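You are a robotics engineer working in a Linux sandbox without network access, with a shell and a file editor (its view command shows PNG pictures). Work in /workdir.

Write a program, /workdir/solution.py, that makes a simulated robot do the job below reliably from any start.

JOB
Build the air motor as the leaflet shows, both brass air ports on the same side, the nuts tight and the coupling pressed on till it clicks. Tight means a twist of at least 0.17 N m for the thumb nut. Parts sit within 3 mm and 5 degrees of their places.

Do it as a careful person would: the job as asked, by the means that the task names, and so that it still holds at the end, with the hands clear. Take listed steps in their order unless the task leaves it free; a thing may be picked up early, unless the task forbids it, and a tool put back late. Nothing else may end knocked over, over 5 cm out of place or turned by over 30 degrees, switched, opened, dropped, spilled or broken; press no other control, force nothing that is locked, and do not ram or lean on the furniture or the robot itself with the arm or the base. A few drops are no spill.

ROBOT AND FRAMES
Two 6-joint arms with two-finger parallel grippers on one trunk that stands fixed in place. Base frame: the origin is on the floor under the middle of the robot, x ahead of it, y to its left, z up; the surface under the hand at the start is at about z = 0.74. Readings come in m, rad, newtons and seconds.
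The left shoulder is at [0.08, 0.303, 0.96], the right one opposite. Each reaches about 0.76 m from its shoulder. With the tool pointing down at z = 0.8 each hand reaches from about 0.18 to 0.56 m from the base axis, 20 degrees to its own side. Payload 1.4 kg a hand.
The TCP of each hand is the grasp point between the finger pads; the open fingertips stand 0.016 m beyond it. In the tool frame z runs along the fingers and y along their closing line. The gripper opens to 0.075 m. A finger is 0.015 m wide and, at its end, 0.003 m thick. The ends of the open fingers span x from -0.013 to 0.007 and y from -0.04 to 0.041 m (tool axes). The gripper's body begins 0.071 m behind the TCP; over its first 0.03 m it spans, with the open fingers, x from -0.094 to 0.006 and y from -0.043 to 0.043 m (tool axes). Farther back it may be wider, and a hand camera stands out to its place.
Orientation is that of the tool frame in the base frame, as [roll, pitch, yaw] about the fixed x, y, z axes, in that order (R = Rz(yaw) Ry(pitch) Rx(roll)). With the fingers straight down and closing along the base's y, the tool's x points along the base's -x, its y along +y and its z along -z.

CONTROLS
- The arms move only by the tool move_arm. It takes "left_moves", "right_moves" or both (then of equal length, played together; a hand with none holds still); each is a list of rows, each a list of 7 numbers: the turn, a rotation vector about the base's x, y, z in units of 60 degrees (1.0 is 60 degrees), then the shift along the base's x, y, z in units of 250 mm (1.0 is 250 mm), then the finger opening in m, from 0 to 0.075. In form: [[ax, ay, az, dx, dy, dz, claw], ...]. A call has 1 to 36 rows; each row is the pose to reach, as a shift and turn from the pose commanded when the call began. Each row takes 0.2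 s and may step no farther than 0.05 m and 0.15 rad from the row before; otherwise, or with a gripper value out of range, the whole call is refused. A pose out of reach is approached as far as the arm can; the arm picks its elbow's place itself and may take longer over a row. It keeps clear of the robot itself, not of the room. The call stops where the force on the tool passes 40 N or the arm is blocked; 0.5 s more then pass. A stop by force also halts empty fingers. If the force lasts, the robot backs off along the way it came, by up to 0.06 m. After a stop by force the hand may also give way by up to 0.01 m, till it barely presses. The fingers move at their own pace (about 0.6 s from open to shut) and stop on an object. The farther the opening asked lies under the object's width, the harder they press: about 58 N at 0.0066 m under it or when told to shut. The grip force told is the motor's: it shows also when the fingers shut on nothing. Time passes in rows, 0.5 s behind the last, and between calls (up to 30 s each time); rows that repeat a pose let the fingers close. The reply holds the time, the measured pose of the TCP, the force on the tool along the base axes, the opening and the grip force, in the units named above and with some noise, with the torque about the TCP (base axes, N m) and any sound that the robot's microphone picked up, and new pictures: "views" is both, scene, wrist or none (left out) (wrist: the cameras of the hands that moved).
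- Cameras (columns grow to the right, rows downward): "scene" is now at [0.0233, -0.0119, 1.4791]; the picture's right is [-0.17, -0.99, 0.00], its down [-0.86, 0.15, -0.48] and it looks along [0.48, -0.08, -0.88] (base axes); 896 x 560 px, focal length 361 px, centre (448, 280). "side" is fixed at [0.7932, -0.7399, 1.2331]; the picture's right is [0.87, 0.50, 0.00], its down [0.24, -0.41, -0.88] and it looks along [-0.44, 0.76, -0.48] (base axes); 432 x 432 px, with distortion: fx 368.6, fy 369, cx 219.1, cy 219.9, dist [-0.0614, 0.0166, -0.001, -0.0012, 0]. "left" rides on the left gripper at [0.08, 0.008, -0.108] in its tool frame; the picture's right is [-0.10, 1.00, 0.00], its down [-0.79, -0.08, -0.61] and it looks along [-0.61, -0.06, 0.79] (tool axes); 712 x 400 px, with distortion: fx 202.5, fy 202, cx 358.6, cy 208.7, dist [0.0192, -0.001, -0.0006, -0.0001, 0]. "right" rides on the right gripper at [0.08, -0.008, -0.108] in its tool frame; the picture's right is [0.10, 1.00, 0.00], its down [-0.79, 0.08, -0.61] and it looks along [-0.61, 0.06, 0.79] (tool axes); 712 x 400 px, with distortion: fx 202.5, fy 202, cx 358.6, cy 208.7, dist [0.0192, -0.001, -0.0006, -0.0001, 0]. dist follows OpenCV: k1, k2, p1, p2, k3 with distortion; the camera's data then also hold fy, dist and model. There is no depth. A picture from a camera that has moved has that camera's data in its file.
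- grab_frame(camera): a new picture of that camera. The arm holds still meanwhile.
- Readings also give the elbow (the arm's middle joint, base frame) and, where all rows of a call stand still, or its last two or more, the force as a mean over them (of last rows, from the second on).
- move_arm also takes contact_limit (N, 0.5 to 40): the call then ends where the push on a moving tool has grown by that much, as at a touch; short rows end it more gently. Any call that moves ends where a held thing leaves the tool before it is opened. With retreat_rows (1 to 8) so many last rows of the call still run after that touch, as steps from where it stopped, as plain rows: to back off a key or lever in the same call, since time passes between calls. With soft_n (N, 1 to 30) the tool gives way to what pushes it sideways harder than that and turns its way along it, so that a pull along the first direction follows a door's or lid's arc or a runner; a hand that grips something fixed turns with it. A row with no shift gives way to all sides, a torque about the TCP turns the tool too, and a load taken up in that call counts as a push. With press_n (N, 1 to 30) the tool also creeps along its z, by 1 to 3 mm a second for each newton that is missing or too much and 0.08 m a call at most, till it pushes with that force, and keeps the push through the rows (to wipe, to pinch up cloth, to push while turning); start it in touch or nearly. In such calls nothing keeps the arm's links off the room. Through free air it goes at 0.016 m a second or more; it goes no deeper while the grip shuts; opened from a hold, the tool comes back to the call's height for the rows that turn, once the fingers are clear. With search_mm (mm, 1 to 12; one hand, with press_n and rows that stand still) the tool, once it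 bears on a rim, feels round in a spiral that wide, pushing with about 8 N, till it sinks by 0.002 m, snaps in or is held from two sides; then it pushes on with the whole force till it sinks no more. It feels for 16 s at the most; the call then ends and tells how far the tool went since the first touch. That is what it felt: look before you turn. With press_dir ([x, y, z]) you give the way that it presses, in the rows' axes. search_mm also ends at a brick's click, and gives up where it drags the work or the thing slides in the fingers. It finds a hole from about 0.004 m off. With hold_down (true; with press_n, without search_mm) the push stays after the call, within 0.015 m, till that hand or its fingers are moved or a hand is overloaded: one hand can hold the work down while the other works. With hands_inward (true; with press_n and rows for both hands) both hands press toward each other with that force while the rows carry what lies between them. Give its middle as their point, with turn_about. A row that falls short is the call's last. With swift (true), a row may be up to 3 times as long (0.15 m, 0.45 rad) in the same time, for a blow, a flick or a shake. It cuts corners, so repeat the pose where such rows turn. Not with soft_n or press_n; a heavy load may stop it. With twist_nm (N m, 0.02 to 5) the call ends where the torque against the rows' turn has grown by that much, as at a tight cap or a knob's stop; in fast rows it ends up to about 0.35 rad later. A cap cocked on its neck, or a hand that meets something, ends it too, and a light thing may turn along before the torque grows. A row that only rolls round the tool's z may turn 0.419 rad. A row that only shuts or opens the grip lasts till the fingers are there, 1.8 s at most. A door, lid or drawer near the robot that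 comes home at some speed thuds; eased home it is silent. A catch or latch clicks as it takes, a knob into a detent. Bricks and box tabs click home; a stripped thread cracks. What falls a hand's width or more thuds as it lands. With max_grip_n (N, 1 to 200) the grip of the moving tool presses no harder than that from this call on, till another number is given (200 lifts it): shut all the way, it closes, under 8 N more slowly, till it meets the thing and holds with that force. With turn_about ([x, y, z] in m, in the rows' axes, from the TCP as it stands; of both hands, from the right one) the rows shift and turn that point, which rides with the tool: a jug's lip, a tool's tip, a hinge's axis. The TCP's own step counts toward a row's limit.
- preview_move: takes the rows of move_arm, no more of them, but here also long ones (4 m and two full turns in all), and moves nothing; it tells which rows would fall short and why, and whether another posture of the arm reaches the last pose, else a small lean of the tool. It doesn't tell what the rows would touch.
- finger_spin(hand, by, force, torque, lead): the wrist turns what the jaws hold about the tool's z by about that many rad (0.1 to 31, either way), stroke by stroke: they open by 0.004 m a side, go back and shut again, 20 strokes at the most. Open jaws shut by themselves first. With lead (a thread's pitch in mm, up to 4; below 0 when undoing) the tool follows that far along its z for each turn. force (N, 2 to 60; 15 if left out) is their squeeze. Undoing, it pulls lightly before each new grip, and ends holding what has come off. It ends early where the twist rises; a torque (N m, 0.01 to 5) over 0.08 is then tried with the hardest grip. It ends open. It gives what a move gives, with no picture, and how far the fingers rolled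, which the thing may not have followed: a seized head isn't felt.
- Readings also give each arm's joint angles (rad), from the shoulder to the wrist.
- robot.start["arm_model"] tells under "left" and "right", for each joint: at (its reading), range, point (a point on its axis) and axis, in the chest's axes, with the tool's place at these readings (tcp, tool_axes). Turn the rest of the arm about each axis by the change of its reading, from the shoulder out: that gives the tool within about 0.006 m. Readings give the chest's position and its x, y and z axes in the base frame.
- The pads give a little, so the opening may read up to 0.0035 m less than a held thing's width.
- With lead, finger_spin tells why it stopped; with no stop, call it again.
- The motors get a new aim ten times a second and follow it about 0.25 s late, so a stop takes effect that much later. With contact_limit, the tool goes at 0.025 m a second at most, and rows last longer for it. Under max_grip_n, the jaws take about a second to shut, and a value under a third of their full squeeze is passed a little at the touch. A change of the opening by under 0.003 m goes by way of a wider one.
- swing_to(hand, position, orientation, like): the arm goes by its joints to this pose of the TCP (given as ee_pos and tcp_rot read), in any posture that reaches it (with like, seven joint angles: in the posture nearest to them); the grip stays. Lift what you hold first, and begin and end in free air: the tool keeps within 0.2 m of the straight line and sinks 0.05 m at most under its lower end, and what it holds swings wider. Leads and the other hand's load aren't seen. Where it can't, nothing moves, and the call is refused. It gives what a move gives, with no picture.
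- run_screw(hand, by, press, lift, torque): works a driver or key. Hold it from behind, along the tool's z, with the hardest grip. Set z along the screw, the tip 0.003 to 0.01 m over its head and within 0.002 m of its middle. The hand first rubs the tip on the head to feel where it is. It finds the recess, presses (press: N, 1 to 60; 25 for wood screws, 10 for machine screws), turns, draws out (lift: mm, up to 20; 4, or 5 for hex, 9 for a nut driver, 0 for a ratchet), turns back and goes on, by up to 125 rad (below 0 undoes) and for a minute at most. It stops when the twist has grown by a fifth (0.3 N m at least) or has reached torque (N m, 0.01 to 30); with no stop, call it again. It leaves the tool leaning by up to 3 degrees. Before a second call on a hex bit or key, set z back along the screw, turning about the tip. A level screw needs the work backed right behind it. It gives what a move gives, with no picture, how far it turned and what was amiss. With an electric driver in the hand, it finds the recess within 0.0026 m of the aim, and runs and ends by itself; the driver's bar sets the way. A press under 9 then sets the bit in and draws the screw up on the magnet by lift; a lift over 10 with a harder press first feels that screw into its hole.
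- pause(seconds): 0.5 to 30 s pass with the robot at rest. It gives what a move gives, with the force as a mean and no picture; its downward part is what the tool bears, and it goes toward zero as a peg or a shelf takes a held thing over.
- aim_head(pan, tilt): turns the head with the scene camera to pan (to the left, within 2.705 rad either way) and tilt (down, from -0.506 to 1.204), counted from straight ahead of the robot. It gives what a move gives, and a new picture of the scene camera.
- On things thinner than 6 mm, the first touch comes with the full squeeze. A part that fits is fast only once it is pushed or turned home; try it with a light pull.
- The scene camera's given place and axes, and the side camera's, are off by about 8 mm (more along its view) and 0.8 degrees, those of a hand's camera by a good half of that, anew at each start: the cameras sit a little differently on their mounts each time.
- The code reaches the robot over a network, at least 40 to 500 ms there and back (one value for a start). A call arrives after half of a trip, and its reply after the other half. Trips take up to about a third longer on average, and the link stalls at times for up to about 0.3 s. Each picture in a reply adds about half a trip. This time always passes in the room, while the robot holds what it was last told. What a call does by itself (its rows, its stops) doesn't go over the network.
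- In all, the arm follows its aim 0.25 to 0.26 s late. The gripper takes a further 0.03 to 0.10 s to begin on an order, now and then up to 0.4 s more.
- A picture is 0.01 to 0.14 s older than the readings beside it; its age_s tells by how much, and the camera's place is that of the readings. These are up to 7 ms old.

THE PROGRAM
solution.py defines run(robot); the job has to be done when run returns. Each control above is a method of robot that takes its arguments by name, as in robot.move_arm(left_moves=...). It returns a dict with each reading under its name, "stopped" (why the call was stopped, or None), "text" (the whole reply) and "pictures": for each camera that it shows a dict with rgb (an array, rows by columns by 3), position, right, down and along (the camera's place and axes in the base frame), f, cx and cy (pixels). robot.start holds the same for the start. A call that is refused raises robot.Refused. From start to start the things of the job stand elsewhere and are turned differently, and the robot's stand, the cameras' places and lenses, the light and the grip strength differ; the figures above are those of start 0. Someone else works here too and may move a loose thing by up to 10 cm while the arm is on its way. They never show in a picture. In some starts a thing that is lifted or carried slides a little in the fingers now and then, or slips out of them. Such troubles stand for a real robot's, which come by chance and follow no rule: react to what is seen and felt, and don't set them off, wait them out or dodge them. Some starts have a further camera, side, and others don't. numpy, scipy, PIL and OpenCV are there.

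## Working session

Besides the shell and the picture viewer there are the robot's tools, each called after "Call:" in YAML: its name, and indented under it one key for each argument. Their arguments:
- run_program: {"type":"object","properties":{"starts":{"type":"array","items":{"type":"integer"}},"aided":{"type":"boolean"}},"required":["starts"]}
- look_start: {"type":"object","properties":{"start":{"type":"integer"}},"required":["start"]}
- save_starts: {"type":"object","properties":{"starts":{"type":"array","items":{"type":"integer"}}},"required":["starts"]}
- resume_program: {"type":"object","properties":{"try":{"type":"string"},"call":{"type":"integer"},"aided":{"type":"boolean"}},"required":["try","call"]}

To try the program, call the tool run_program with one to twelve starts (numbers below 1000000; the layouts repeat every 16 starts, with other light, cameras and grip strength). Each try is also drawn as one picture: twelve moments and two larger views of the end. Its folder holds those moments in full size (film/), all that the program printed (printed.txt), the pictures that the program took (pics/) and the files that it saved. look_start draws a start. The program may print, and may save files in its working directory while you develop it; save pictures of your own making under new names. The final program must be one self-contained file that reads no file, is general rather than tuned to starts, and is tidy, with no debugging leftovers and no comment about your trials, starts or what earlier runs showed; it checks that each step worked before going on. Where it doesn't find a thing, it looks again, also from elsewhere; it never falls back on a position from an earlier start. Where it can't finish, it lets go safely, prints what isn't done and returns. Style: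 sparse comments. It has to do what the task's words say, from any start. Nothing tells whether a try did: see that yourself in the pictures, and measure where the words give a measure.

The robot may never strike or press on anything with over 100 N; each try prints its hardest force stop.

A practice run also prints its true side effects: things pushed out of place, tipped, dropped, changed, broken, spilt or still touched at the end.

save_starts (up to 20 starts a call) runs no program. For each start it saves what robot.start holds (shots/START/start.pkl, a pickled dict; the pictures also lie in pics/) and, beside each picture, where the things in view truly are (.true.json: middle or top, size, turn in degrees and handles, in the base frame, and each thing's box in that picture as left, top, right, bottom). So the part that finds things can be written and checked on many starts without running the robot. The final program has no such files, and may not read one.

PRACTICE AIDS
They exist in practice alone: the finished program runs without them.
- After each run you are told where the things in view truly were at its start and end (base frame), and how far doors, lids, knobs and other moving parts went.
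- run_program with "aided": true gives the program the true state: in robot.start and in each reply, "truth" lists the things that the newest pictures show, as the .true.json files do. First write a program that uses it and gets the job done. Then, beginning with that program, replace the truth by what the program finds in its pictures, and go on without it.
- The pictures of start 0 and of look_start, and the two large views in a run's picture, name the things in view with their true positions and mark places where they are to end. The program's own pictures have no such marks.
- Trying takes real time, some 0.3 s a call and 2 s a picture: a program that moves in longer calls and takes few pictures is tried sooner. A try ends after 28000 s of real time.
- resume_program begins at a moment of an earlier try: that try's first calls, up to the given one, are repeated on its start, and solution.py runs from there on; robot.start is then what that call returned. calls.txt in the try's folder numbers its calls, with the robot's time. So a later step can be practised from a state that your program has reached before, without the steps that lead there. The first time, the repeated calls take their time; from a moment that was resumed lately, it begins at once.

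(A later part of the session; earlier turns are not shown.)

```bash
cd /workdir && cat src/f_arm.py src/g_grasp.py src/h_bench.py
```

```text
# ---------------------------------------------------------------- moving the arms

STIFFNESS = np.array([80, 80, 80, 40, 10, 10])
STICK = 2.4 * MM


class Trouble(Exception):
    """A step has failed in a way that the caller may be able to mend."""


def camera_mount(side):
    s = 1 if side == "left" else -1
    return rigid(pose(np.array([[-0.0975 * s, -0.7866, -0.6097], [0.9952, -0.077 * s, -0.0597 * s], [0, -0.6126, 0.7904]]),
                      [0.08, 0.008 * s, -0.1066]))


class Arm:
    """One arm. Poses given to it are true poses of the tool."""

    def __init__(self, robot, scene, side):
        self.robot, self.scene, self.side = robot, scene, side
        self.tool = ToolFrame(scene.filter, side, robot.start)
        self.camera = Frame(scene.filter, self.tool, camera_mount(side), spread(4, 0.4))
        self.command, self.opening, self.held, self.other = self.tool.reading, 0.075, None, None
        self.reply, self.load, self.trim, self.grip_gap = robot.start, 0.0, np.zeros(3), 0.0
        self.home = pose(tool_axes(0), [0.24, np.sign(SHOULDER[side][1]) * 0.44, 0.95])
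        scene.tools.append(self.tool)

    def pose(self):
        return self.tool.pose()

    def reach(self, *poses):
        return min(self.tool.joints_for(T)[1] for T in poses)

    def outward(self, T):
        return unit((T[:3, 3] - SHOULDER[self.side]) * [1, 1, 0])

    def take(self, reply):
        self.reply = reply
        for tool in self.scene.tools:
            tool.read(reply)
        return reply

    def play(self, commands, opening=None, **options):
        self.opening = self.opening if opening is None else opening
        for i in range(0, len(commands), 36):
            part = commands[i:i + 36]
            rows = [[*(rotvec(T[:3, :3] @ self.command[:3, :3].T) / (60 * DEG)).tolist(),
                     *((T[:3, 3] - self.command[:3, 3]) / 0.25).tolist(), float(self.opening)] for T in part]
            reply = self.take(self.robot.move_arm(**{self.side + "_moves": rows}, **options))
            self.command = self.tool.reading if reply["stopped"] else part[-1]
            if self.held and self.tool.shape.gap < 0.45 * self.grip_gap:
                raise Trouble("the %s slipped out of the fingers" % self.let_go().name)
            if reply["stopped"] and "twist_nm" not in options:
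                raise Trouble("the %s arm was stopped: %s" % (self.side, reply["stopped"]))
            if reply["stopped"]:
                break
        return reply

    def let_go(self):
        thing, self.held, self.load = self.held, None, 0.0
        thing.attach(self.scene.world)
        return thing

    def aim(self, T, push=0.0):
        """The joint command that holds the hand at T under its load while it pushes down."""
        q, room = self.tool.joints_for(T)
        if room < -0.01:
            raise Trouble("a pose is out of reach")
        force = (self.load - push) * T[2, :3]
        point = apply(self.held.rel, self.held.shape.middle) if self.held else np.array([0, 0, 0.016])
        return q + jacobian(self.side, q).T @ np.r_[force, np.cross(point, force)] / STIFFNESS

    def follow(self, poses, opening=None, step=0.04, hold=2, push=0.0, **options):
        """Goes through the poses, from each to the next by its joints."""
        commands, q = [self.command], joints(self.side, self.command)
        for T in poses:
            goal = np.clip(self.aim(T, push), Q_MIN - [0, 0, 0.06, 0, 0, 0], Q_MAX)
            q = goal if q is None else q
            d = twist(commands[-1], forward(self.side, goal))
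            n = max(1, int(np.ceil(max(norm(d[:3]) / step, norm(d[3:]) / 0.14))))
            while True:
                part = [forward(self.side, q + (goal - q) * (i + 1) / n) for i in range(n)]
                steps = np.array([twist(a, b) for a, b in zip([commands[-1], *part], part)])
                if norm(steps[:, :3]).max() < 0.048 and norm(steps[:, 3:]).max() < 0.147 or n > 80:
                    break
                n += 1
            commands, q = commands + part, goal
        return self.play(commands[1:] + commands[-1:] * hold, opening, **options)

    def line(self, T, opening=None, step=0.02, **options):
        start = self.pose()
        n = max(1, int(np.ceil(norm(T[:3, 3] - start[:3, 3]) / step)))
        return self.follow([blend(start, T, (i + 1) / n) for i in range(n)], opening, **options)

    def miss(self, T):
        return T[:3, 3] - self.pose()[:3, 3]

    def sink(self, T, gain=0.0, **options):
        """A step down to T. The joints stick, so the command leads by the trim, which is learnt in free air."""
        self.line(shifted(T, self.trim), **options)
        self.trim = np.clip(self.trim + gain * self.miss(T), -0.012, 0.012)
        return self.miss(T)

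    def resync(self, T):
        """Having come to T in free air, takes any large miss as an error in the remembered command."""
        error = forward(self.side, self.tool.joints_for(T)[0]) @ inv(self.tool.reading)
        if norm(self.miss(T)) > 0.007 or norm(rotvec(error[:3, :3])) > 1.5 * DEG:
            self.command = inv(error) @ self.command
            return True
        return False

    def relax(self):
        """Takes the lead out of the command, so that the hand stays where it is when it is shaken."""
        self.follow([self.pose()], hold=1)

    def fingers(self, opening, **options):
        return self.play([self.command], opening, **options)

    def view(self):
        return View(self.robot.grab_frame(camera=self.side)["pictures"][self.side], self.camera)

    def look(self, *wanted, watch=None, **options):
        """Takes a picture and fits it. The held part may have slid, and the watched one may have been moved."""
        view = self.last = self.view()
        if self.held:
            T = self.pose()
            slide = self.held.variance(spread([0, 0, 4], 0), pose(None, T[:3, 3]))
            self.slid = self.scene.has_moved(view, self.held, slide + self.held.variance(spread([0.5, 0, 0.5], [0, 6, 0]), T))
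        if watch:
            self.scene.has_moved(view, watch, watch.variance(spread([6, 6, 0], [0, 0, 8]), pose(None, watch.pose()[:3, 3])))
        return self.scene.fit(view, wanted, **options)

    def surface(self, T=None):
        """Points on the hand, the forearm and the upper arm."""
        T = self.pose() if T is None else T
        t = np.linspace(0, 1, 7)[:, None, None, None]
        hand = [(p[:, None] * t + p * (1 - t)).reshape(-1, 3) for p in Gripper.pieces(self.tool.shape.gap)]
        hand = np.unique(np.round(np.vstack(hand) / 0.008), axis=0) * 0.008
        points = chain(self.side, self.tool.joints_for(T)[0])[1]
        bones = np.vstack([np.linspace(points[i], points[i + 1], 9) for i in (1, 2, 3)])
        ball = 0.04 * unit(np.array(block(*[(-1, 0, 1)] * 3), float))
        return np.vstack([apply(T, hand), (bones[:, None] + ball).reshape(-1, 3)])

    def clearance(self, T, gap, points):
        low = min(apply(T, p)[:, 2].min() for p in Gripper.pieces(gap)[::-1]) - TABLE
        return min(low, Gripper.distance(apply(inv(T), points), gap))

    def outline(self, T):
        """Corners of the hand and its load."""
        P = np.vstack(Gripper.pieces(self.opening))
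        return apply(T, np.vstack([P, apply(self.held.rel, self.held.shape.corners)]) if self.held else P)

    def raised(self, T, level):
        """Poses that take the hand and its load from T up above a level, drawing in where the reach ends."""
        path, inward = [], -self.outward(T)
        need = level - self.outline(T)[:, 2].min()
        for _ in range(int(np.ceil(need / 0.03))):
            T = shifted(T, UP * need / np.ceil(need / 0.03))
            for _ in range(12):
                if self.reach(T) > 0.015:
                    break
                T = shifted(T, inward * 0.004)
            path.append(T)
        return path

    def route_room(self, poses, gap):
        """The least room that the hand and its load have along a route, not counting its tight ends."""
        qs = [self.tool.joints_for(T) for T in poses]
        if min(room for _, room in qs[1:]) < 0:
            return -1.0
        points = np.vstack([self.scene.cloud(self.pose()[:3, 3], 2, self.held), self.other.surface()])
        load = self.held and ConvexHull(apply(self.held.rel, self.held.shape.corners)).equations
        least = 0.03
        for (a, _), (b, _) in zip(qs, qs[1:]):
            for t in np.linspace(0, 1, int(np.abs(b - a).max() / 0.04) + 2)[1:]:
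                T = self.tool.true_pose(a + t * (b - a))
                near = points[np.abs(points - T[:3, 3]).max(1) < 0.28]
                room = self.clearance(T, gap, near)
                if self.held:
                    P = apply(inv(T), near[norm(near - T[:3, 3]) < 0.11])
                    room = min(room, self.outline(T)[:, 2].min() - TABLE, *(P @ load[:, :3].T + load[:, 3]).max(1))
                ends = min(norm(T[:3, 3] - E[:3, 3]) for E in (poses[0], poses[-1]))
                least = min(least, room + max(0, 0.014 - 0.25 * ends))
        return least

    def travel(self, T, opening=None):
        """Goes to T through free air."""
        start, best = self.pose(), (-1.0, None)
        gap = max(self.tool.shape.gap, self.opening if opening is None else opening)
        routes = [(None, []), (0.835, []), (0.855, []), (0.88, []), (0.86, [self.home])]
        for level, via in routes[int(norm(T[:2, 3] - start[:2, 3]) > 0.04):]:
            poses = [*self.raised(start, level), *via, *self.raised(T, level)[::-1], T] if level else [T]
            room = self.route_room([start, *poses], gap)
            best = max(best, (room, poses), key=lambda b: b[0])
            if room > 0.012:
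                break
        if best[0] < 0.003:
            raise Trouble("no free way for the %s arm" % self.side)
        self.follow(best[1], opening, hold=4)
        self.trim = -STICK * UP
        if self.resync(T):
            self.follow([T])
        if norm(self.miss(T)) > 0.025:
            raise Trouble("the %s hand did not get to its place" % self.side)

    def park(self):
        if norm(self.pose()[:3, 3] - self.home[:3, 3]) > 0.02:
            self.travel(self.home)
# ---------------------------------------------------------------- choosing a grip

class Grip:
    """Where a part is gripped: how low the fingertips reach on it, its width there, and from which headings."""

    def __init__(self, tip, width, turns=None, back=0.0):
        self.tip, self.width, self.back = tip * MM, width * MM, back * MM
        self.turns = None if turns is None else np.array([t + k for t in turns for k in (0, 180)]) * DEG
        self.wide, self.narrow = min(0.075, self.width + 0.022), self.width + 0.008

    def tool(self, turn, tilt):
        """The tool's pose in the part's frame."""
        R = tool_axes(turn, tilt)
        pad = np.array([4 * MM * np.clip(tilt / (30 * DEG), -1, 1), 0, 0.016])
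        return pose(R, rz(turn) @ [-self.back, 0, self.tip] - R @ pad)


GRIPS = {"base": [Grip(5, 54, (-33, 33)), Grip(8, 54, (-33, 33))], "cylinder": [Grip(16, 54, (-33, 33))],
         "plate": [Grip(2.5, 54, (-30, 0, 30)), Grip(6, 54, (-30, 0, 30))], "rotor": [Grip(55, 10, range(0, 180, 15))],
         "bearing": [Grip(4.5, 26)], "vane": [Grip(28, 3, (0,), 1.5)], "nut": [Grip(16, 24)],
         "coupling": [Grip(10, 22), Grip(17, 22, back=2)]}
SHAFT, FLANKS = Grip(63, 10, range(0, 180, 15)), Grip(46, 54, (-10, 0, 10), -3)
WEIGHTS = {"base": 4.0, "cylinder": 1.7, "plate": 2.5, "rotor": 2.5, "bearing": 0.2, "vane": 0.0, "nut": 0.4, "coupling": 0.3}
TILTS = np.array([0, 10, 20, 30, 38, 45, 50, 55, 60, -15]) * DEG
AROUND = np.arange(-180, 180, 15) * DEG


def strain(arm, T, gap, points, rise, least=0.0025):
    """The cost of coming down to T from rise above it; infinite where that cannot be done."""
    room = arm.reach(T)
    if room < 0.03:
        return np.inf
    room = min(room, arm.reach(shifted(T, UP * rise)))
    if room < 0.03 or arm.reach(shifted(T, 0.01 * arm.outward(T))) < 0:
        return np.inf
    floor = min(apply(T, p)[:, 2].min() for p in Gripper.BODY) - TABLE - 0.006
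    P = apply(inv(T), points)
    free = min(floor, *(Gripper.distance(P - h * T[2, :3], gap) for h in (0, 0.012, 0.03)))
    if free < least:
        return np.inf
    return 0.04 / room + 0.003 / (free - least + 0.001) + 0.1 * abs(arm.tool.joints_for(T)[0][5])


class Plan:
    """Which arm takes which thing, the tool's pose on the thing, and the thing's pose at the end."""

    def __init__(self, cost, arm, thing, grip, hold, target):
        self.cost, self.arm, self.thing, self.grip, self.hold, self.target = cost, arm, thing, grip, hold, target


def plan_carry(scene, arms, thing, targets, rise, tilts=(-15, 60), grips=None, headings=AROUND, sweep=0.0, here=None):
    """The best way to take a thing and bring it down to one of the targets, or None."""
    here, best = thing.pose() if here is None else here, None
    points = [scene.cloud(T[:3, 3], 0.3, thing) for T in (here, targets[0])]
    skin = np.vstack([apply(inv(thing.pose()) @ t.pose(), t.shape.skin) for t in scene.things if t.rides_on(thing)])
    for grip in grips or GRIPS[thing.name]:
        own = skin[skin[:, 2] > grip.tip + 0.03]
        for tilt in TILTS[(TILTS >= tilts[0] * DEG) & (TILTS <= tilts[1] * DEG)]:
            base = 1.5 * tilt ** 2 + 0.3 * (tilt < 0)
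            for arm in arms if not best or best.cost > base + 0.4 else ():
                ends = None
                for turn in AROUND if grip.turns is None else grip.turns:
                    hold = grip.tool(turn, tilt)
                    cost = base + strain(arm, here @ hold, grip.wide, points[0], 0.025)
                    if cost == np.inf or Gripper.distance(apply(inv(hold), own), grip.wide, False) < 0.001:
                        continue
                    if grip.turns is not None:
                        ends = [(strain(arm, T @ hold, grip.narrow, points[1], rise, -0.001), T @ hold) for T in targets]
                    elif ends is None:
                        ends = [T @ grip.tool(a, tilt) for T in targets for a in headings]
                        ends = [(strain(arm, T, grip.narrow, points[1], rise, -0.001), T) for T in ends]
                    more, end = min(ends, key=lambda e: e[0])
                    if sweep and more < np.inf:
                        more += max(strain(arm, here @ pose(rz(a)) @ hold, grip.width, points[0], rise)
                                    for a in np.linspace(0, sweep, 6)[1:-1])
                    if cost + more < (best.cost if best else np.inf):
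                        best = Plan(cost + more, arm, thing, grip, hold, end @ inv(hold))
        if best:
            break
    return best
# ---------------------------------------------------------------- knowing the bench

def note(*words):
    pass


class Bench:
    """Finds the things and keeps track of them."""

    def __init__(self, robot):
        self.robot, self.scene = robot, Scene()
        self.filter, self.world = self.scene.filter, self.scene.world
        self.left, self.right = self.arms = [Arm(robot, self.scene, side) for side in SHOULDER]
        self.left.other, self.right.other = self.right, self.left
        self.neck = Frame(self.filter, None, np.eye(4), np.zeros(6))
        self.head = Frame(self.filter, self.neck, np.eye(4), spread([6, 6, 10], 0.8))
        self.built, self.top = [], None
        for arm in self.arms:
            match = locate(View(robot.start["pictures"][arm.side], arm.camera), arm.tool, [],
                           self.scene.doubt(arm.camera, arm.tool))
            if match and match.share > 0.4:
                self.filter.commit([term(self.filter, match.outline, match.rel, 1)])

    def overview(self, pan=0.0, tilt=1.0):
        for arm in self.arms:
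            arm.park()
        picture = self.robot.aim_head(pan=pan, tilt=tilt)["pictures"]["scene"]
        self.neck.rel = told_pose(picture)
        return View(picture, self.head)

    def peek(self, point, turn=0.0):
        """Brings a free hand's camera near a point, from a heading turned by about that much. Returns the arm."""
        options = []
        for arm in self.arms:
            out = arm.outward(pose(None, point))
            for a, tilt, back in block(turn * np.array([1, 0.7, 0.4]), TILTS[:5], (0.0, 0.04, 0.08, 0.13, 0.2)):
                yaw = np.arctan2(out[1], out[0]) + a
                T = pose(tool_axes(yaw, tilt), [*(point[:2] - back * rz(yaw)[:2, 0]), 0.865])
                if not arm.held and arm.reach(T) > 0.08 and arm.clearance(T, 0.06, self.scene.walls) > 0.025:
                    eye = (T @ arm.camera.rel)[:3, 3]
                    options.append((norm(eye - point) + 0.03 * tilt + 0.15 * abs(a - turn), arm, T))
        if not options:
            raise Trouble("no hand can look there")
        _, arm, T = min(options, key=lambda o: o[0])
        if norm(arm.other.pose()[:2, 3] - T[:2, 3]) < 0.35:
            arm.other.park()
        arm.travel(T, 0.06)
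        return arm

    def settle(self, thing, level=TABLE):
        """Takes in that a thing stands upright on a level."""
        self.filter.constrain(self.world, thing, lambda T: [T[2, 3] - level, T[2, 0], T[2, 1]], [0.05 * MM, 1e-3, 1e-3])

    @staticmethod
    def first_doubt(kind):
        if kind == "bearing":
            return spread([20, 20, 8], [3, 3, 0])
        return spread([20, 20, 0.05], [0.05, 0.05, 9 * bool(SHAPES[kind].period)])

    def survey(self):
        """Finds every thing with the head, then looks at each from near."""
        scene = self.scene
        for pan, tilt in ((0, 1.0), (0.35, 0.9), (-0.35, 0.9), (0, 0.7), (0, 1.2)):
            view = self.overview(pan, tilt)
            if self.top is None:
                self.top, scene.walls = free_bench(view)
            known = len(scene.things)
            for kind, count in COUNTS.items():
                need = count - len(scene.all(kind))
                for match in detect(view, kind, scene.things, self.top, need + 2)[:need] if need else ():
                    scene.add(kind, match.place, self.first_doubt(kind))
            scene.fit(view, scene.things[known:])
            if len(scene.things) == sum(COUNTS.values()):
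                break
        else:
            raise Trouble("not found: " + ", ".join(k for k, n in COUNTS.items() if len(scene.all(k)) < n))
        for thing in sorted(scene.things, key=lambda t: (t.name != "cylinder", t.name == "bearing", t.pose()[1, 3])):
            self.study(thing)

    def study(self, thing):
        """Looks at a thing from near, and from other sides while there is doubt about it."""
        for turn in np.array([0, 70, -70, 35, -35]) * DEG:
            if not turn and thing.name in ("nut", "coupling", "rotor", "plate") and 0 < thing.nearest < 0.3:
                return
            arm = self.peek(apply(thing.pose(), thing.shape.middle), turn)
            view = arm.view()
            found = self.scene.fit(view, [] if thing.name == "bearing" else [thing], 5)
            if thing.name == "bearing":
                found.update(self.study_bearing(view, thing))
            for other in found:
                distance = norm(view.camera.pose()[:3, 3] - other.pose()[:3, 3])
                other.nearest = min(other.nearest or 1, distance)
            if thing not in found:
                if not self.find_again(view, thing, 0.14) and turn:
                    break
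            elif thing.name == "vane rack":
                return self.study_vanes(view, thing)
            elif thing.name == "bearing rack":
                return self.choose(view, thing, [thing.pose(), thing.pose() @ pose(rz(np.pi))], spread([1, 1, 0], [0, 0, 1]))
            elif thing.name == "bearing":
                if turn:
                    return self.rest_bearing(thing)
            elif thing.name not in PORTS or abs(thing.port) > 25:
                return self.face_port(thing)
        if thing.name in PORTS and thing.nearest:
            return self.face_port(thing)
        raise Trouble("the %s is not to be seen" % thing.name)

    def face_port(self, thing):
        """Turns the model round if the port was seen on its other flank. Says whether it did."""
        if thing.port >= 0:
            return False
        note("  FLIP", thing.name, thing.port)
        thing.turn(rz(np.pi))
        thing.loosen(spread([1, 1, 0], [0, 0, 1]))
        thing.port *= -1
        return True

    def choose(self, view, thing, places, sd):
        """Moves a thing to the one of several poses that the view bears out best."""
        others = self.scene.things + self.scene.tools
        match = locate(view, thing, others, self.scene.doubt(view.camera, thing) + thing.variance(sd), places)
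        if match:
            thing.turn((inv(thing.pose()) @ view.camera.pose() @ match.outline.rel)[:3, :3])
            thing.loosen(sd)
        return self.scene.fit(view, [thing], 0)

    def study_bearing(self, view, bearing):
        """A bearing may sit on its peg, lie beside it or lean on it."""
        T = bearing.pose()
        leans = [rot(27 * DEG * rz(a)[0]) for a in np.arange(6) * np.pi / 3]
        return self.choose(view, bearing, [T, *(pose(R, T[:3, 3]) for R in (np.eye(3), *leans))], spread(1.5, [7, 7, 0]))

    def rest_bearing(self, bearing):
        T, levels = bearing.pose(), TABLE + np.array([0, 0.016, 0.026])
        note("  bearing", show(T))
        if lean(T) < 12 * DEG and np.abs(levels - T[2, 3]).min() < 0.004:
            bearing.loosen(spread(0.5, [3, 3, 0]))
            self.settle(bearing, levels[np.abs(levels - T[2, 3]).argmin()])

    def study_vanes(self, view, rack):
        vanes = []
        for y in (-0.06, -0.02, 0.02, 0.06):
            vanes.append(self.scene.add("vane", np.eye(4), np.zeros(6)))
            vanes[-1].reset(rack, pose(None, [0, y, 0.006]), spread([0.8, 0.5, 0.2], [1.5, 1, 1]))
            vanes[-1].attach(self.world)
        self.scene.fit(view, vanes, 0)

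    def find_again(self, view, thing, reach):
        """Searches a view for a thing that has left its place."""
        others = [t for t in self.scene.things + self.scene.tools if t is not thing and not getattr(t, "parent", None) is thing]
        matches = detect(view, thing.name, others, self.top * (norm(GRID - thing.pose()[:2, 3]) < reach))
        if matches:
            note("  FOUND", thing.name, show(thing.pose()), "->", show(matches[0].place), "%.2f" % matches[0].score)
            thing.reset(self.world, matches[0].place, self.first_doubt(thing.name))
            thing.port = thing.nearest = 0.0
            self.scene.fit(view, [thing], 0)
        return bool(matches)

    def take_stock(self):
        """Checks with the head that the loose things are where they were, and follows those that are not."""
        view = self.overview()
        loose = [t for t in self.scene.things if t.parent in (None, self.world) and "rack" not in t.name]
        found = self.scene.fit(view, loose)
        for thing in loose:
            if thing not in found or found[thing].merit < 0.75:
                if self.find_again(view, thing, 0.2) or self.find_again(view, thing, 2):
                    self.study(thing)
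```

```bash
cd /workdir && cat src/i_hands.py dev/util.py dev/mont.py dev/common.py
```

```text
# ---------------------------------------------------------------- taking and leaving things

class Hands(Bench):
    def come_to(self, plan, alone=True):
        """Brings the open fingers round a thing."""
        arm, thing, grip, planned = plan.arm, plan.thing, plan.grip, plan.thing.pose()
        whole = self.built[0] if thing in self.built else thing
        if alone:
            arm.other.park()

        def goal(height=0.0):
            return shifted(thing.pose() @ plan.hold, UP * height)

        def check():
            found = arm.look(thing, *self.landmarks(thing), watch=whole)
            d = twist(planned, thing.pose())
            if not (thing in found or thing is whole and len(set(found) & set(self.landmarks(thing))) > 1) \
                    or norm(d[:3]) > 0.008 or norm(d[3:]) > 12 * DEG:
                raise Trouble("the %s is not where it was" % thing.name)

        top = apply(thing.pose(), thing.shape.corners)[:, 2].max()
        arm.travel(arm.raised(goal(), max(top + 0.02, arm.outline(goal())[:, 2].min() + 0.045))[-1], grip.wide)
        check()
        if self.face_port(thing):
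            raise Trouble("the port of the %s is on the other side" % thing.name)
        arm.follow([*arm.raised(goal(0.02), arm.outline(arm.pose())[:, 2].min() - 0.01)[::-1], goal(0.02)])
        arm.sink(goal(0.012), 0.8)
        check()
        arm.sink(goal(0.004), 0.7)
        note("  at grip", mm(arm.sink(goal())))
        arm.relax()
        check()

    def landmarks(self, thing):
        """The parts of the motor that can be seen, if the thing is on it or on its way there."""
        if thing not in self.built and not isinstance(thing.parent, ToolFrame):
            return []
        return [t for t in self.built if t is not thing and t.name not in ("vane", "bearing")]

    def close_on(self, arm, thing, grip):
        arm.grip_gap = gap = arm.fingers(0)[arm.side + "_finger_gap"]
        note("  closed", thing.name, gap)
        if not max(grip.width - 0.005, 0.0008) < gap < grip.width + 0.003:
            raise Trouble("the fingers missed the %s" % thing.name)

    def pick(self, plan):
        arm, thing, grip = plan.arm, plan.thing, plan.grip
        note("PICK", thing.name, arm.side, "%.2f" % plan.cost, show(thing.pose() @ plan.hold), show(plan.target @ plan.hold))
        self.come_to(plan)
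        self.close_on(arm, thing, grip)
        arm.load = sum(WEIGHTS[t.name] for t in self.scene.things if t.rides_on(thing))
        thing.attach(arm.tool)
        arm.held, arm.plan = thing, plan
        thing.loosen(spread([0.4, 2, 0.3], [2, 0.7, 2]), arm.pose())
        arm.tool.forget(0.7)
        point = [0, 0, grip.tip + 0.004]
        self.filter.constrain(arm.tool, thing, lambda T: [apply(T, point)[1], T[1, 2]], [0.2 * MM, 0.4 * DEG])
        if thing.name == "vane":
            self.filter.constrain(arm.tool, thing, lambda T: T[1, 0], 0.3 * DEG)
        self.lift(arm)
        self.see_held(arm)

    def see_held(self, arm, *marks, **options):
        found = arm.look(arm.held, *marks, **options)
        if arm.held not in found:
            raise Trouble("the %s sits askew in the fingers" % arm.held.name)
        return found

    def lift(self, arm, height=0.025):
        """Straight up, and clear of the motor if the load is on it."""
        level = arm.outline(arm.pose())[:, 2].min() + height
        if arm.held and self.built and arm.held is not self.built[0] \
                and norm(arm.held.pose()[:2, 3] - self.built[0].pose()[:2, 3]) < 0.05:
            level = max(level, self.motor_top() + 0.012)
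        path = arm.raised(arm.pose(), level)
        arm.follow(path, step=0.015)
        if not arm.held:
            arm.resync(path[-1])

    def motor_top(self):
        return max(apply(t.pose(), t.shape.corners)[:, 2].max() for t in self.built)

    def release(self, arm, opening):
        arm.load = 0.0
        arm.relax()
        arm.let_go()
        arm.fingers(opening)
        arm.tool.forget(0.7)

    def set_down(self, plan):
        arm, thing = plan.arm, plan.thing

        def goal(height):
            return shifted(plan.target, UP * height) @ inv(thing.rel)

        arm.travel(goal(0.025))
        self.see_held(arm)
        arm.line(goal(0.016))
        arm.sink(goal(0.008), 0.8)
        self.see_held(arm)
        arm.sink(goal(0.001))
        arm.sink(goal(-0.001), push=arm.load, step=0.005)
        note("  set down", mm(arm.miss(goal(0))), state(arm))
        self.release(arm, plan.grip.wide)
        thing.loosen(spread([1, 1, 3], [3, 3, 1.5]))
        self.settle(thing)
        self.lift(arm, 0.03)
        if thing not in arm.look(thing, watch=thing):
            raise Trouble("the %s did not stay where it was put" % thing.name)

    def free_spots(self, thing, side):
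        """Places on the bench, away from the motor, that the hand on that side reaches from above; the best first."""
        P = self.scene.cloud(np.array([0.3, 0, TABLE]), 0.7, thing)[::3, :2]
        spots = np.array(block(np.arange(0.28, 0.45, 0.02), side * np.arange(0.1, 0.45, 0.02), [TABLE]))
        spots = spots[self.top[tuple(np.round((spots[:, :2] - GRID[0, 0]) / CELL).astype(int).T)] > 0]
        room = np.array([min(norm(P - s[:2]).min(), norm(s[:2] - self.site[:2, 3]) - 0.06) for s in spots])
        score = np.minimum(room - thing.shape.radius, 0.07) - 0.15 * norm(spots[:, :2] - [0.36, 0.2 * side])
        return spots[np.argsort(-score)]

    def aside(self, thing, then=None):
        """A plan to put a thing on a free spot; if possible so that `then` finds a way on from there."""
        side, best = np.sign(thing.pose()[1, 3]) or 1, None
        turns = AROUND[::2] if thing.shape.period else [0]
        for spot in (*self.free_spots(thing, side)[:9:4], self.free_spots(thing, -side)[0]):
            targets = [pose(rz(a), spot) for a in turns]
            first = plan_carry(self.scene, self.arms, thing, targets, 0.025)
            best = best or first
            if first and (not then or then(first.target)):
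                return first
            targets = [T for T in targets[:len(targets) * bool(first and thing.shape.period)] if then(T)]
            plan = targets and plan_carry(self.scene, self.arms, thing, targets, 0.025)
            if plan:
                return plan
        if not best:
            raise Trouble("no hand can take the %s" % thing.name)
        return best

    def fetch(self, thing, targets, rise, tilts=(-15, 60), headings=AROUND):
        """Takes a thing so that it can be put on one of the targets, moving it nearer first if need be."""
        def way(here=None):
            return plan_carry(self.scene, self.arms, thing, targets(), rise, tilts, None, headings, here=here)

        for _ in range(3):
            plan = way()
            if plan:
                self.pick(plan)
                return plan
            if thing.name == "vane":
                break
            note("RELAY")
            plan = self.aside(thing, way)
            self.pick(plan)
            self.set_down(plan)
        raise Trouble("no hand can bring the %s to its place" % thing.name)

    def put_away(self, arm):
        """Leaves what a hand holds on a free spot."""
        thing, plan = arm.held, arm.plan
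        self.lift(arm)
        for spot in self.free_spots(thing, np.sign(SHOULDER[arm.side][1]))[::4]:
            points = self.scene.cloud(spot, 0.3, thing)
            cost, a = min((strain(arm, pose(rz(a), spot) @ inv(thing.rel), plan.grip.wide, points, 0.025, -0.001), a)
                          for a in AROUND)
            if cost < np.inf:
                plan.target = pose(rz(a), spot)
                return self.set_down(plan)
        raise Trouble("there is no place to leave the %s" % thing.name)

    def clear_hands(self):
        for arm in sorted(self.arms, key=lambda a: -a.pose()[2, 3]):
            if arm.held:
                self.put_away(arm)
            elif arm.outline(arm.pose())[:, 2].min() < 0.85:
                arm.relax()
                arm.fingers(max(arm.opening, min(0.075, arm.tool.shape.gap + 0.012)))
                self.lift(arm, 0.855 - arm.outline(arm.pose())[:, 2].min())
            arm.park()
def draw(v,outs,s=2,box=None):
    im=cv2.resize(v.rgb[...,::-1],None,fx=s,fy=s,interpolation=cv2.INTER_CUBIC)
    for o,rel in outs:
        for p,w in zip(v.pixels(apply(rel,o.P)),o.weight): cv2.circle(im,tuple(np.round(((p+0.5)*s-0.5)*16).astype(int).tolist()),8*(s>3)+4,(0,0,255) if w>=1 else (0,255,255),-1,cv2.LINE_AA,4)
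    return im if box is None else im[box[1]*s:box[3]*s,box[0]*s:box[2]*s]
def truth(r):
    T={}
    for t in r['truth']: T.setdefault(t['name'].split()[-1],[]).append(t)
    return T
def f6(d): return np.round(np.asarray(d)*[1e3,1e3,1e3,57.3,57.3,57.3],1).tolist()
def mm(p): return np.round(np.asarray(p)*1e3,1).tolist()
def show(T): return '%s yaw %.1f lean %.1f'%(mm(T[:3,3]),heading(T)/DEG,lean(T)/DEG)
class Fx:
    def __init__(s,T,shape=None,name=''): s.T=T; s.shape=shape; s.name=name
    def pose(s): return s.T
import pickle,io,time,json,os
class _P(pickle.Pickler):
    def persistent_id(s,o):
        if isinstance(o,Shape): return 'shape:'+[k for k,v in SHAPES.items() if v is o][0]
        if type(o).__name__=='Spy': return 'robot:'
        if isinstance(o,type) and globals().get(o.__name__) is o and o.__module__==Scene.__module__: return 'class:'+o.__name__
        if isinstance(o,View): o.maps={}; o.__dict__.pop('oriented',None); o.__dict__.pop('tone',None)
class _U(pickle.Unpickler):
    robot=None
    def persistent_load(s,p):
        k,n=p.split(':'); return SHAPES[n] if k=='shape' else globals()[n] if k=='class' else s.robot
def save(o,path):
    with open(path,'wb') as f: _P(f).dump(o)
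def load(path,robot=None):
    with open(path,'rb') as f:
        u=_U(f); u.robot=robot; return u.load()
import sys,cv2,numpy as np,glob
# mont.py run n1 n2 ... [box=x0,y0,x1,y1 in original px] [s=scale] [raw=1] [c=cols]
run=glob.glob('/workdir/runs/%s*'%sys.argv[1])[0]; o=dict(a.split('=') for a in sys.argv[2:] if '=' in a); ns=[int(a) for a in sys.argv[2:] if '=' not in a]
box=[int(v) for v in o.get('box','276,120,436,260').split(',')]; s=float(o.get('s',3)); c=int(o.get('c',3)); ims=[]
for n in ns:
    if 'raw' in o:
        p=sorted(glob.glob(run+'/raw%04d.png'%n))[0]; im=cv2.imread(p); k=1
    else: im=cv2.imread(run+'/o%04d.jpg'%n); k=2
    im=cv2.resize(im[box[1]*k:box[3]*k,box[0]*k:box[2]*k],None,fx=s/k,fy=s/k,interpolation=cv2.INTER_CUBIC if s>=k else cv2.INTER_AREA)
    if 'g' in o: im=(255*(im/255.)**float(o['g'])).astype(np.uint8)
    cv2.putText(im,str(n),(4,14),0,0.5,(255,255,255)); ims.append(im)
while len(ims)%c: ims.append(ims[0]*0)
cv2.imwrite('/workdir/w/a.png',np.vstack([np.hstack(ims[i:i+c]) for i in range(0,len(ims),c)]))
import sys,pickle,json,glob,time,os
import numpy as np
np.set_printoptions(precision=3,suppress=True,linewidth=170)
for f in sorted(glob.glob('/workdir/src/*.py')): exec(compile(open(f).read(),f,'exec'))
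exec(compile(open('/workdir/dev/util.py').read(),'util','exec'))
def moves(run):
    f=open(glob.glob('/workdir/runs/%s*/moves.pkl'%run)[0],'rb'); M={}
    try:
        while 1: m=pickle.load(f); M[m['n']]=m
    except EOFError: return M
```

```bash
cd /workdir && cat src/j_job.py
```

```text
# ---------------------------------------------------------------- the job

class Seat:
    """Where a part belongs on another, and heights over that: where it first meets something, and the way down."""

    def __init__(self, on, place, entry, stages, play, tilts=(-15, 30), turn=0.0, headings=AROUND):
        self.on, self.rel, self.play = on, pose(rz(turn), np.array(place) * MM), play
        self.entry, self.stages, self.tilts, self.headings = entry * MM, np.array(stages) * MM, tilts, headings

    def pose(self):
        return self.on.pose() @ self.rel

    def targets(self, thing):
        turns = np.arange(0, 2 * np.pi - 0.01, thing.shape.period or 2 * np.pi)
        return [self.pose() @ pose(rz(a), UP * self.stages[-1]) for a in turns]


PITCH, LEAD_IN, TIGHT = 1 * MM, 6 * MM, 0.3
ROLL_STIFFNESS = 6.0


class Job(Hands):
    # ------------------------------------------------------------ lowering a part into its seat

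    def over(self, plan, seat, height, offset=(0, 0), turn=0.0):
        """The tool's pose that holds the part at a height over its seat."""
        return seat.pose() @ plan.turn @ pose(rz(turn), [*offset, height]) @ inv(plan.thing.rel)

    @staticmethod
    def height(thing, seat):
        return (inv(seat.pose()) @ thing.pose())[2, 3]

    def see_both(self, arm):
        marks = self.landmarks(arm.held)
        if not set(self.see_held(arm, *marks, watch=self.base)) & set(marks):
            raise Trouble("the motor is not where it was")

    def carry_to(self, thing, seat):
        plan = self.fetch(thing, lambda: seat.targets(thing), seat.entry - seat.stages[-1] + 0.02, seat.tilts, seat.headings)
        plan.turn = pose(rz(heading(inv(seat.pose()) @ plan.target)))
        arm, T = plan.arm, self.over(plan, seat, seat.entry + 0.02)
        arm.travel([T, *arm.raised(T, self.motor_top() + 0.012)][-1])
        self.see_both(arm)
        return plan

    def line_up(self, plan, seat):
        """Brings the part to rest just over the opening."""
        arm = plan.arm

        def goal(height):
            return self.over(plan, seat, seat.entry + height)

        for _ in range(3):
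            arm.line(goal(0.016))
            arm.trim = -STICK * UP
            arm.sink(goal(0.009), 0.8)
            arm.sink(goal(0.005), 0.6)
            self.see_both(arm)
            if norm(arm.miss(goal(0.005))) < 0.003:
                break
        arm.sink(goal(0.003), 0.5)
        note("  lined up", mm(arm.sink(goal(0.0015), 0.5)), state(arm))

    def wiggle(self, plan, seat, height, radius, push):
        """Pushes the part toward a height while circling and twisting it, which frees it from a chamfer."""
        arm, turn = plan.arm, (1.5 if plan.thing.shape.period else 6) * DEG
        angles = np.arange(19) * np.pi / 3
        radii = radius * np.minimum(angles / (2 * np.pi), 1) * np.minimum((angles[-1] - angles) / 3, 1)
        poses = [self.over(plan, seat, height, r * rz(a)[:2, 0], turn * np.sin(a * 2 / 3)) for a, r in zip(angles, radii)]
        arm.follow([shifted(T, arm.trim * [1, 1, 0]) for T in poses], push=push)

    def lower(self, plan, seat, height, radii=(0.002, 0.004), slack=0.002):
        """Lets the part down to a height. Says whether it got there."""
        plan.arm.sink(self.over(plan, seat, height), step=0.003)
        note("  lower", plan.thing.name, mm(height), mm((inv(seat.pose() @ plan.turn) @ plan.thing.pose())[:3, 3]), state(plan.arm))
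        for radius in radii:
            if self.height(plan.thing, seat) < height + slack:
                break
            self.wiggle(plan, seat, height, radius, 2)
            self.base.loosen(spread([0.7, 0.7, 0], [0, 0, 1]))
            note("  wiggle", mm(radius), mm((inv(seat.pose() @ plan.turn) @ plan.thing.pose())[:3, 3]), state(plan.arm))
        return self.height(plan.thing, seat) < height + slack

    def insert(self, thing, seat):
        """Fetches a part and lowers it as far as it goes. Returns the plan, with the part still held."""
        plan = self.carry_to(thing, seat)
        for _ in range(3):
            self.line_up(plan, seat)
            if self.lower(plan, seat, seat.stages[0]):
                break
            thing.loosen(spread([0.4, 0, 0.4], [0, 1.5, 0]), plan.arm.pose())
        else:
            raise Trouble("the %s does not go in" % thing.name)
        for height in seat.stages[1:]:
            if not self.lower(plan, seat, height):
                raise Trouble("the %s sticks" % thing.name)
        return plan

    def leave(self, plan, seat, height=0.0):
        """Lets go of a part that is to end at a height over its seat."""
        self.release(plan.arm, plan.grip.narrow)
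        self.lift(plan.arm, 0.03)
        plan.thing.reset(seat.on, seat.rel @ plan.turn @ pose(None, UP * height), seat.play)
        self.built.append(plan.thing)

    def inspect(self, arm, thing, seat):
        """The part's height over its seat, as the hand's camera sees it; infinite if it is not there."""
        self.base.loosen(spread([0.7, 0.7, 0], [0, 0, 0.7]))
        thing.loosen(spread([0.2, 0.2, 4], [1.5, 1.5, 0]))
        found = arm.look(thing, *self.landmarks(thing), watch=self.base)
        note("INSPECT", thing.name, thing in found, show(inv(seat.pose()) @ thing.pose()))
        return self.height(thing, seat) if thing in found else np.inf

    def confirm(self, plan, seat, most, height=0.0):
        """Makes sure that a part that was left is down in its seat."""
        thing = plan.thing
        if self.inspect(plan.arm, thing, seat) > height + most:
            arm = self.peek(seat.pose()[:3, 3], 40 * DEG)
            if self.inspect(arm, thing, seat) > height + most:
                self.built.remove(thing)
                thing.attach(self.world)
                raise Trouble("the %s is not in its seat" % thing.name)
        thing.reset(seat.on, seat.rel @ plan.turn @ pose(None, UP * height), seat.play)

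    def press(self, arm, T, opening, force):
        """Pushes down with the fingertips, which end at the tool pose T."""
        arm.line(shifted(T, UP * 0.022), opening)
        arm.trim = -STICK * UP
        arm.sink(shifted(T, UP * 0.014), 0.8)
        arm.sink(T, step=0.004)
        note("  press", mm(arm.sink(T, push=force, step=0.008)), state(arm))
        arm.relax()
        self.lift(arm, 0.03)

    # ------------------------------------------------------------ the steps

    def loose(self, kind):
        return min((t for t in self.scene.all(kind) if t not in self.built), key=lambda t: norm(t.pose()[:2, 3] - [0.3, 0]))

    def choose_site(self):
        """The motor is built where both hands reach it, its ports facing away, so that each can work at one stud."""
        self.base = self.scene.all("base")[0]

        def cost(spot):
            return 8 * norm(spot[:2] - [0.34, 0]) + sum(1 + 9 * ("rack" in t.name) for t in self.in_the_way(spot))

        self.site = pose(rz(np.pi / 2), min(np.array(block((0.32, 0.34, 0.36), np.linspace(-0.04, 0.04, 5), [TABLE])), key=cost))

    def in_the_way(self, spot):
        return [t for t in self.scene.things if not t.rides_on(self.base)
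                and norm(apply(t.pose(), t.shape.skin)[:, :2] - spot[:2]).min() < 0.05 + 0.5 * t.shape.height]

    def place_base(self):
        d = twist(self.site, self.base.pose())
        if norm(d[:3]) > 0.03 or norm(d[3:]) > 20 * DEG:
            for thing in self.in_the_way(self.site[:3, 3]):
                if "rack" not in thing.name:
                    plan = self.aside(thing)
                    self.pick(plan)
                    self.set_down(plan)
            self.set_down(self.fetch(self.base, lambda: [self.site], 0.025))
            if self.face_port(self.base):
                raise Trouble("the port of the base is on the other side")
        self.built = self.built or [self.base]

    def fit_part(self, kind, seat):
        plan = self.insert(self.loose(kind), seat)
        arm = plan.arm
        note("  home", mm(arm.sink(self.over(plan, seat, 0), push=arm.load + 3)), state(arm))
        self.leave(plan, seat)
        self.confirm(plan, seat, 0.003)

    def fit_cylinder(self):
        self.fit_part("cylinder", Seat(self.base, [0, 0, 16], 66, (60, 48, 36, 24, 12, 4, 0), spread([0.4, 0.4, 0.1], [0.1, 0.1, 0.7])))

    def fit_rotor(self):
        self.fit_part("rotor", Seat(self.base, [0, 0, 7.3], 39.5, (33, 22, 11, 4, 0), spread([0.4, 0.4, 0.2], [0.3, 0.3, 2])))

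    def fit_plate(self):
        self.fit_part("plate", Seat(self.base, [0, 0, 56], 28.5, (25, 20, 12, 4, 0), spread([0.5, 0.5, 0.1], [0.1, 0.1, 0.9])))

    def fit_bearing(self, upper):
        if upper:
            seat = Seat(self.base, [0, 0, 62], 22.5, (17, 9.5), spread([0.5, 0.5, 0.1], 0.2), (-15, 45))
        else:
            seat = Seat(self.base, [0, 0, 8], 8, (4,), spread([0.15, 0.15, 0.1], 0.2), (-15, 38), headings=(0, np.pi))
        plan = self.insert(self.loose("bearing"), seat)
        self.leave(plan, seat)
        arm = plan.arm
        self.press(arm, pose(tool_axes(heading(arm.pose()) + np.pi), seat.pose()[:3, 3] + UP * 0.024), 0.016, 6)
        arm.fingers(0.04)
        self.confirm(plan, seat, 0.0035)

    def turn_rotor(self, slot):
        """Turns the rotor by its shaft till a slot faces the wide side of the bore."""
        rotor = self.scene.all("rotor")[0]
        by = wrap(np.pi / 2 - heading(rotor.rel) - slot * np.pi / 2)
        if abs(by) < 8 * DEG:
            return
        plan = plan_carry(self.scene, self.arms, rotor, [rotor.pose() @ pose(rz(by))], 0.02, (0, 0), [SHAFT], sweep=by)
        if not plan:
            raise Trouble("no hand can turn the rotor")
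        arm = plan.arm
        note("TURN", by / DEG, arm.side)
        self.come_to(plan)
        self.close_on(arm, rotor, SHAFT)
        hold, start = inv(rotor.pose()) @ arm.pose(), arm.pose()
        arm.follow([rotor.pose() @ pose(rz(a)) @ hold for a in np.linspace(0, by, 2 + int(abs(by) / 0.13))[1:]])
        rotor.turn(rz(by + wrap(heading(arm.pose()) - heading(start) - by)))
        arm.relax()
        arm.fingers(SHAFT.wide)
        rotor.loosen(spread([0.2, 0.2, 0.1], [0.3, 0.3, 3]))
        self.base.loosen(spread([0.5, 0.5, 0], [0, 0, 0.7]))
        self.lift(arm)
        arm.look(rotor, *self.landmarks(rotor))
        note("  rotor", show(rotor.rel))

    def fit_vane(self, number):
        rotor = self.scene.all("rotor")[0]
        if not any(t.name == "vane" for t in self.built):
            self.first_slot = round((np.pi / 2 - heading(rotor.rel)) / (np.pi / 2))
        slot = self.first_slot - number
        self.turn_rotor(slot)
        a = slot * np.pi / 2
        seat = Seat(rotor, [14.4 * np.cos(a), 14.4 * np.sin(a), 8.7], 39.5, (33.5, 26, 16),
                    spread([1.2, 0.2, 0.3], [0.5, 1.5, 2]), (30, 50), a)
        plan = self.insert(self.loose("vane"), seat)
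        self.leave(plan, seat)
        if self.inspect(plan.arm, plan.thing, seat) > 0.005:
            self.press(plan.arm, pose(plan.arm.pose()[:3, :3], seat.pose()[:3, 3] + UP * 0.042 - 0.016 * plan.arm.pose()[:3, 2]), 0.001, 3)
            self.confirm(plan, seat, 0.005)
        plan.thing.reset(rotor, seat.rel, seat.play)

    def nut_seat(self, stud):
        return Seat(self.base, [stud, 0, 70], 12, (7,), spread([0.15, 0.15, 0.3], 0.1), (-15, 45))

    def start_nut(self, stud):
        seat = self.nut_seat(stud)
        plan = self.insert(self.loose("nut"), seat)
        plan.arm.sink(self.over(plan, seat, LEAD_IN), push=2)
        self.leave(plan, seat, LEAD_IN)
        self.confirm(plan, seat, 0.003, LEAD_IN)

    def nut_on(self, stud):
        nut = next(t for t in self.built if t.name == "nut" and t.rel[0, 3] * stud > 0)
        return nut, self.left if nut.pose()[1, 3] > self.base.pose()[1, 3] else self.right

    @staticmethod
    def on_nut(nut, yaw):
        return pose(None, nut.pose()[:3, 3]) @ Grip(18, 24).tool(yaw, 0)

    def roll(self, arm, nut, to, lead=0.0, **options):
        """Turns the hand round the nut's axis to a heading. Returns the reply and how far it went clockwise."""
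        out = np.arctan2(*arm.outward(nut.pose())[1::-1])

        def now():
            return out + wrap(heading(arm.pose()) + np.pi - out)

        start = now()
        steps = np.linspace(start, to, 2 + int(abs(to - start) / 0.135))[1:]
        reply = arm.follow([shifted(self.on_nut(nut, a), UP * lead * (a - start) / (2 * np.pi)) for a in steps], **options)
        return reply, start - now()

    def stroke(self, arm, nut, first, last, twist_nm):
        """One turn of the nut by the fingers. Says whether the twist rose; the fingers are then still shut."""
        self.roll(arm, nut, first)
        self.base.loosen(spread([0.7, 0.7, 0], [0, 0, 2]))
        if nut not in arm.look(nut, *self.landmarks(nut), watch=self.base):
            raise Trouble("the nut is not to be seen")
        arm.line(self.on_nut(nut, first))
        self.close_on(arm, nut, GRIPS["nut"][0])
        reply, turned = self.roll(arm, nut, last, PITCH, push=5, twist_nm=twist_nm)
        nut.rel = shifted(nut.rel, -UP * PITCH * turned / (2 * np.pi))
        nut.loosen(spread([0, 0, 0.1], 0))
        note("  stroke", round(turned / DEG), "height", mm(nut.rel[2, 3] - 0.07), state(arm))
        if not reply["stopped"]:
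            arm.relax()
            arm.fingers(0.036)
        return bool(reply["stopped"])

    def reach_nut(self, arm, nut, yaw, alone):
        self.come_to(Plan(0, arm, nut, GRIPS["nut"][0], inv(nut.pose()) @ self.on_nut(nut, yaw), None), alone)
        arm.fingers(0.036)

    def run_nut_down(self, stud):
        """Spins a nut till it is about a turn from the plate."""
        nut, arm = self.nut_on(stud)
        out = np.arctan2(*arm.outward(nut.pose())[1::-1])

        def span():
            ends = []
            for sign in (1, -1):
                ways = out + sign * np.arange(0, 125, 5) * DEG
                ends.append(ways[max(0, np.argmin([arm.reach(self.on_nut(nut, a)) > 0.09 for a in ways] + [0]) - 1)])
            return ends

        self.reach_nut(arm, nut, out, True)
        for _ in range(30):
            first, last = span()
            spare = (nut.rel[2, 3] - 0.07 - 0.6 * MM) / PITCH * 2 * np.pi
            if spare < 0.6 or self.stroke(arm, nut, first, max(last, first - spare), 0.2):
                return self.clear_hands()
        raise Trouble("the nut does not run down")

    def tighten(self, stud):
        """One hand holds the motor by its flanks while the other turns the nut home."""
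        nut, arm = self.nut_on(stud)
        plan = plan_carry(self.scene, [arm.other], self.base, [self.base.pose()], 0.025, (45, 50), [FLANKS])
        if not plan:
            raise Trouble("no hand can hold the motor")
        note("HOLD", show(self.base.pose() @ plan.hold))
        self.come_to(plan)
        self.close_on(arm.other, self.base, FLANKS)
        arm.other.relax()
        self.base.loosen(spread([1.5, 1.5, 0], [0, 0, 2]))
        across = wrap(heading(arm.other.pose()) + np.pi / 2, np.pi)
        self.reach_nut(arm, nut, across + 40 * DEG, False)
        for _ in range(30):
            if self.stroke(arm, nut, across + 40 * DEG, across - 35 * DEG, 0.2) and self.pull_tight(arm, nut):
                break
        else:
            raise Trouble("the nut does not get tight")
        seated = self.inspect(arm, nut, self.nut_seat(stud)) < 0.0025
        self.clear_hands()
        if not seated:
            raise Trouble("the nut jams above the plate")

    def pull_tight(self, arm, nut):
        """Winds up the soft wrist by the angle that the wanted twist takes, till the nut follows no more."""
        twists, angle = [], TIGHT / ROLL_STIFFNESS + 0.7 * DEG
        for _ in range(24):
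            before = heading(arm.pose())
            reply = arm.follow([pose(rz(-angle) @ arm.pose()[:3, :3], self.on_nut(nut, 0)[:3, 3])], hold=6)
            twists.append(reply[arm.side + "_torque"][2])
            moved = wrap(before - heading(arm.pose()))
            note("  tight", "%.2f %.2f" % (moved / DEG, twists[-1]), "lag %.2f" % (rotvec(arm.command[:3, :3] @ arm.tool.reading[:3, :3].T)[2] / DEG))
            if len(twists) > 2 and (np.mean(twists[-3:]) > 0.9 * TIGHT or np.mean(twists[-3:]) < 0.4 * TIGHT):
                break
        arm.relax()
        arm.fingers(0.036)
        return np.mean(twists[-3:]) > 0.8 * TIGHT

    def fit_coupling(self):
        seat = Seat(self.base, [0, 0, 72], 12.5, (8.5,), spread([0.5, 0.5, 0.3], 0.5), (0, 10))
        plan = self.insert(self.loose("coupling"), seat)
        arm, snapped = plan.arm, False
        for push in np.arange(4, 29, 3):
            arm.sink(self.over(plan, seat, max(0, self.height(plan.thing, seat) - 0.002)), push=push, step=0.01)
            note("  push", push, mm(self.height(plan.thing, seat)), state(arm))
            if snapped:
                break
            snapped = "snap" in arm.reply["text"] or "click" in arm.reply["text"]
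        here = arm.pose()
        for push in (0.6 * push, 0.3 * push, 0):
            arm.follow([here], push=push, hold=0)
        if not snapped:
            raise Trouble("the coupling did not click")
        self.leave(plan, seat)
        self.confirm(plan, seat, 0.004)

    def steps(self):
        yield "placing the base", self.place_base
        yield "the lower bearing", lambda: self.fit_bearing(False)
        yield "the cylinder", self.fit_cylinder
        yield "the rotor", self.fit_rotor
        for number in range(4):
            yield "vane %d" % (number + 1), lambda n=number: self.fit_vane(n)
        for slot in (4, 5):
            yield "turning the vanes in", lambda s=slot: self.turn_rotor(self.first_slot - s)
        yield "the end plate", self.fit_plate
        yield "the upper bearing", lambda: self.fit_bearing(True)
        for name, step in (("starting", self.start_nut), ("running down", self.run_nut_down), ("tightening", self.tighten)):
            for number, stud in enumerate(STUDS):
                yield "%s nut %d" % (name, number + 1), lambda f=step, s=stud: f(s)
        yield "the coupling", self.fit_coupling

    def attempt(self, step):
        for left in range(5, -1, -1):
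            try:
                if left < 5:
                    self.clear_hands()
                    self.take_stock()
                self.place_base()
                return step()
            except Trouble as trouble:
                note("TROUBLE", trouble)
                if not left:
                    raise
```

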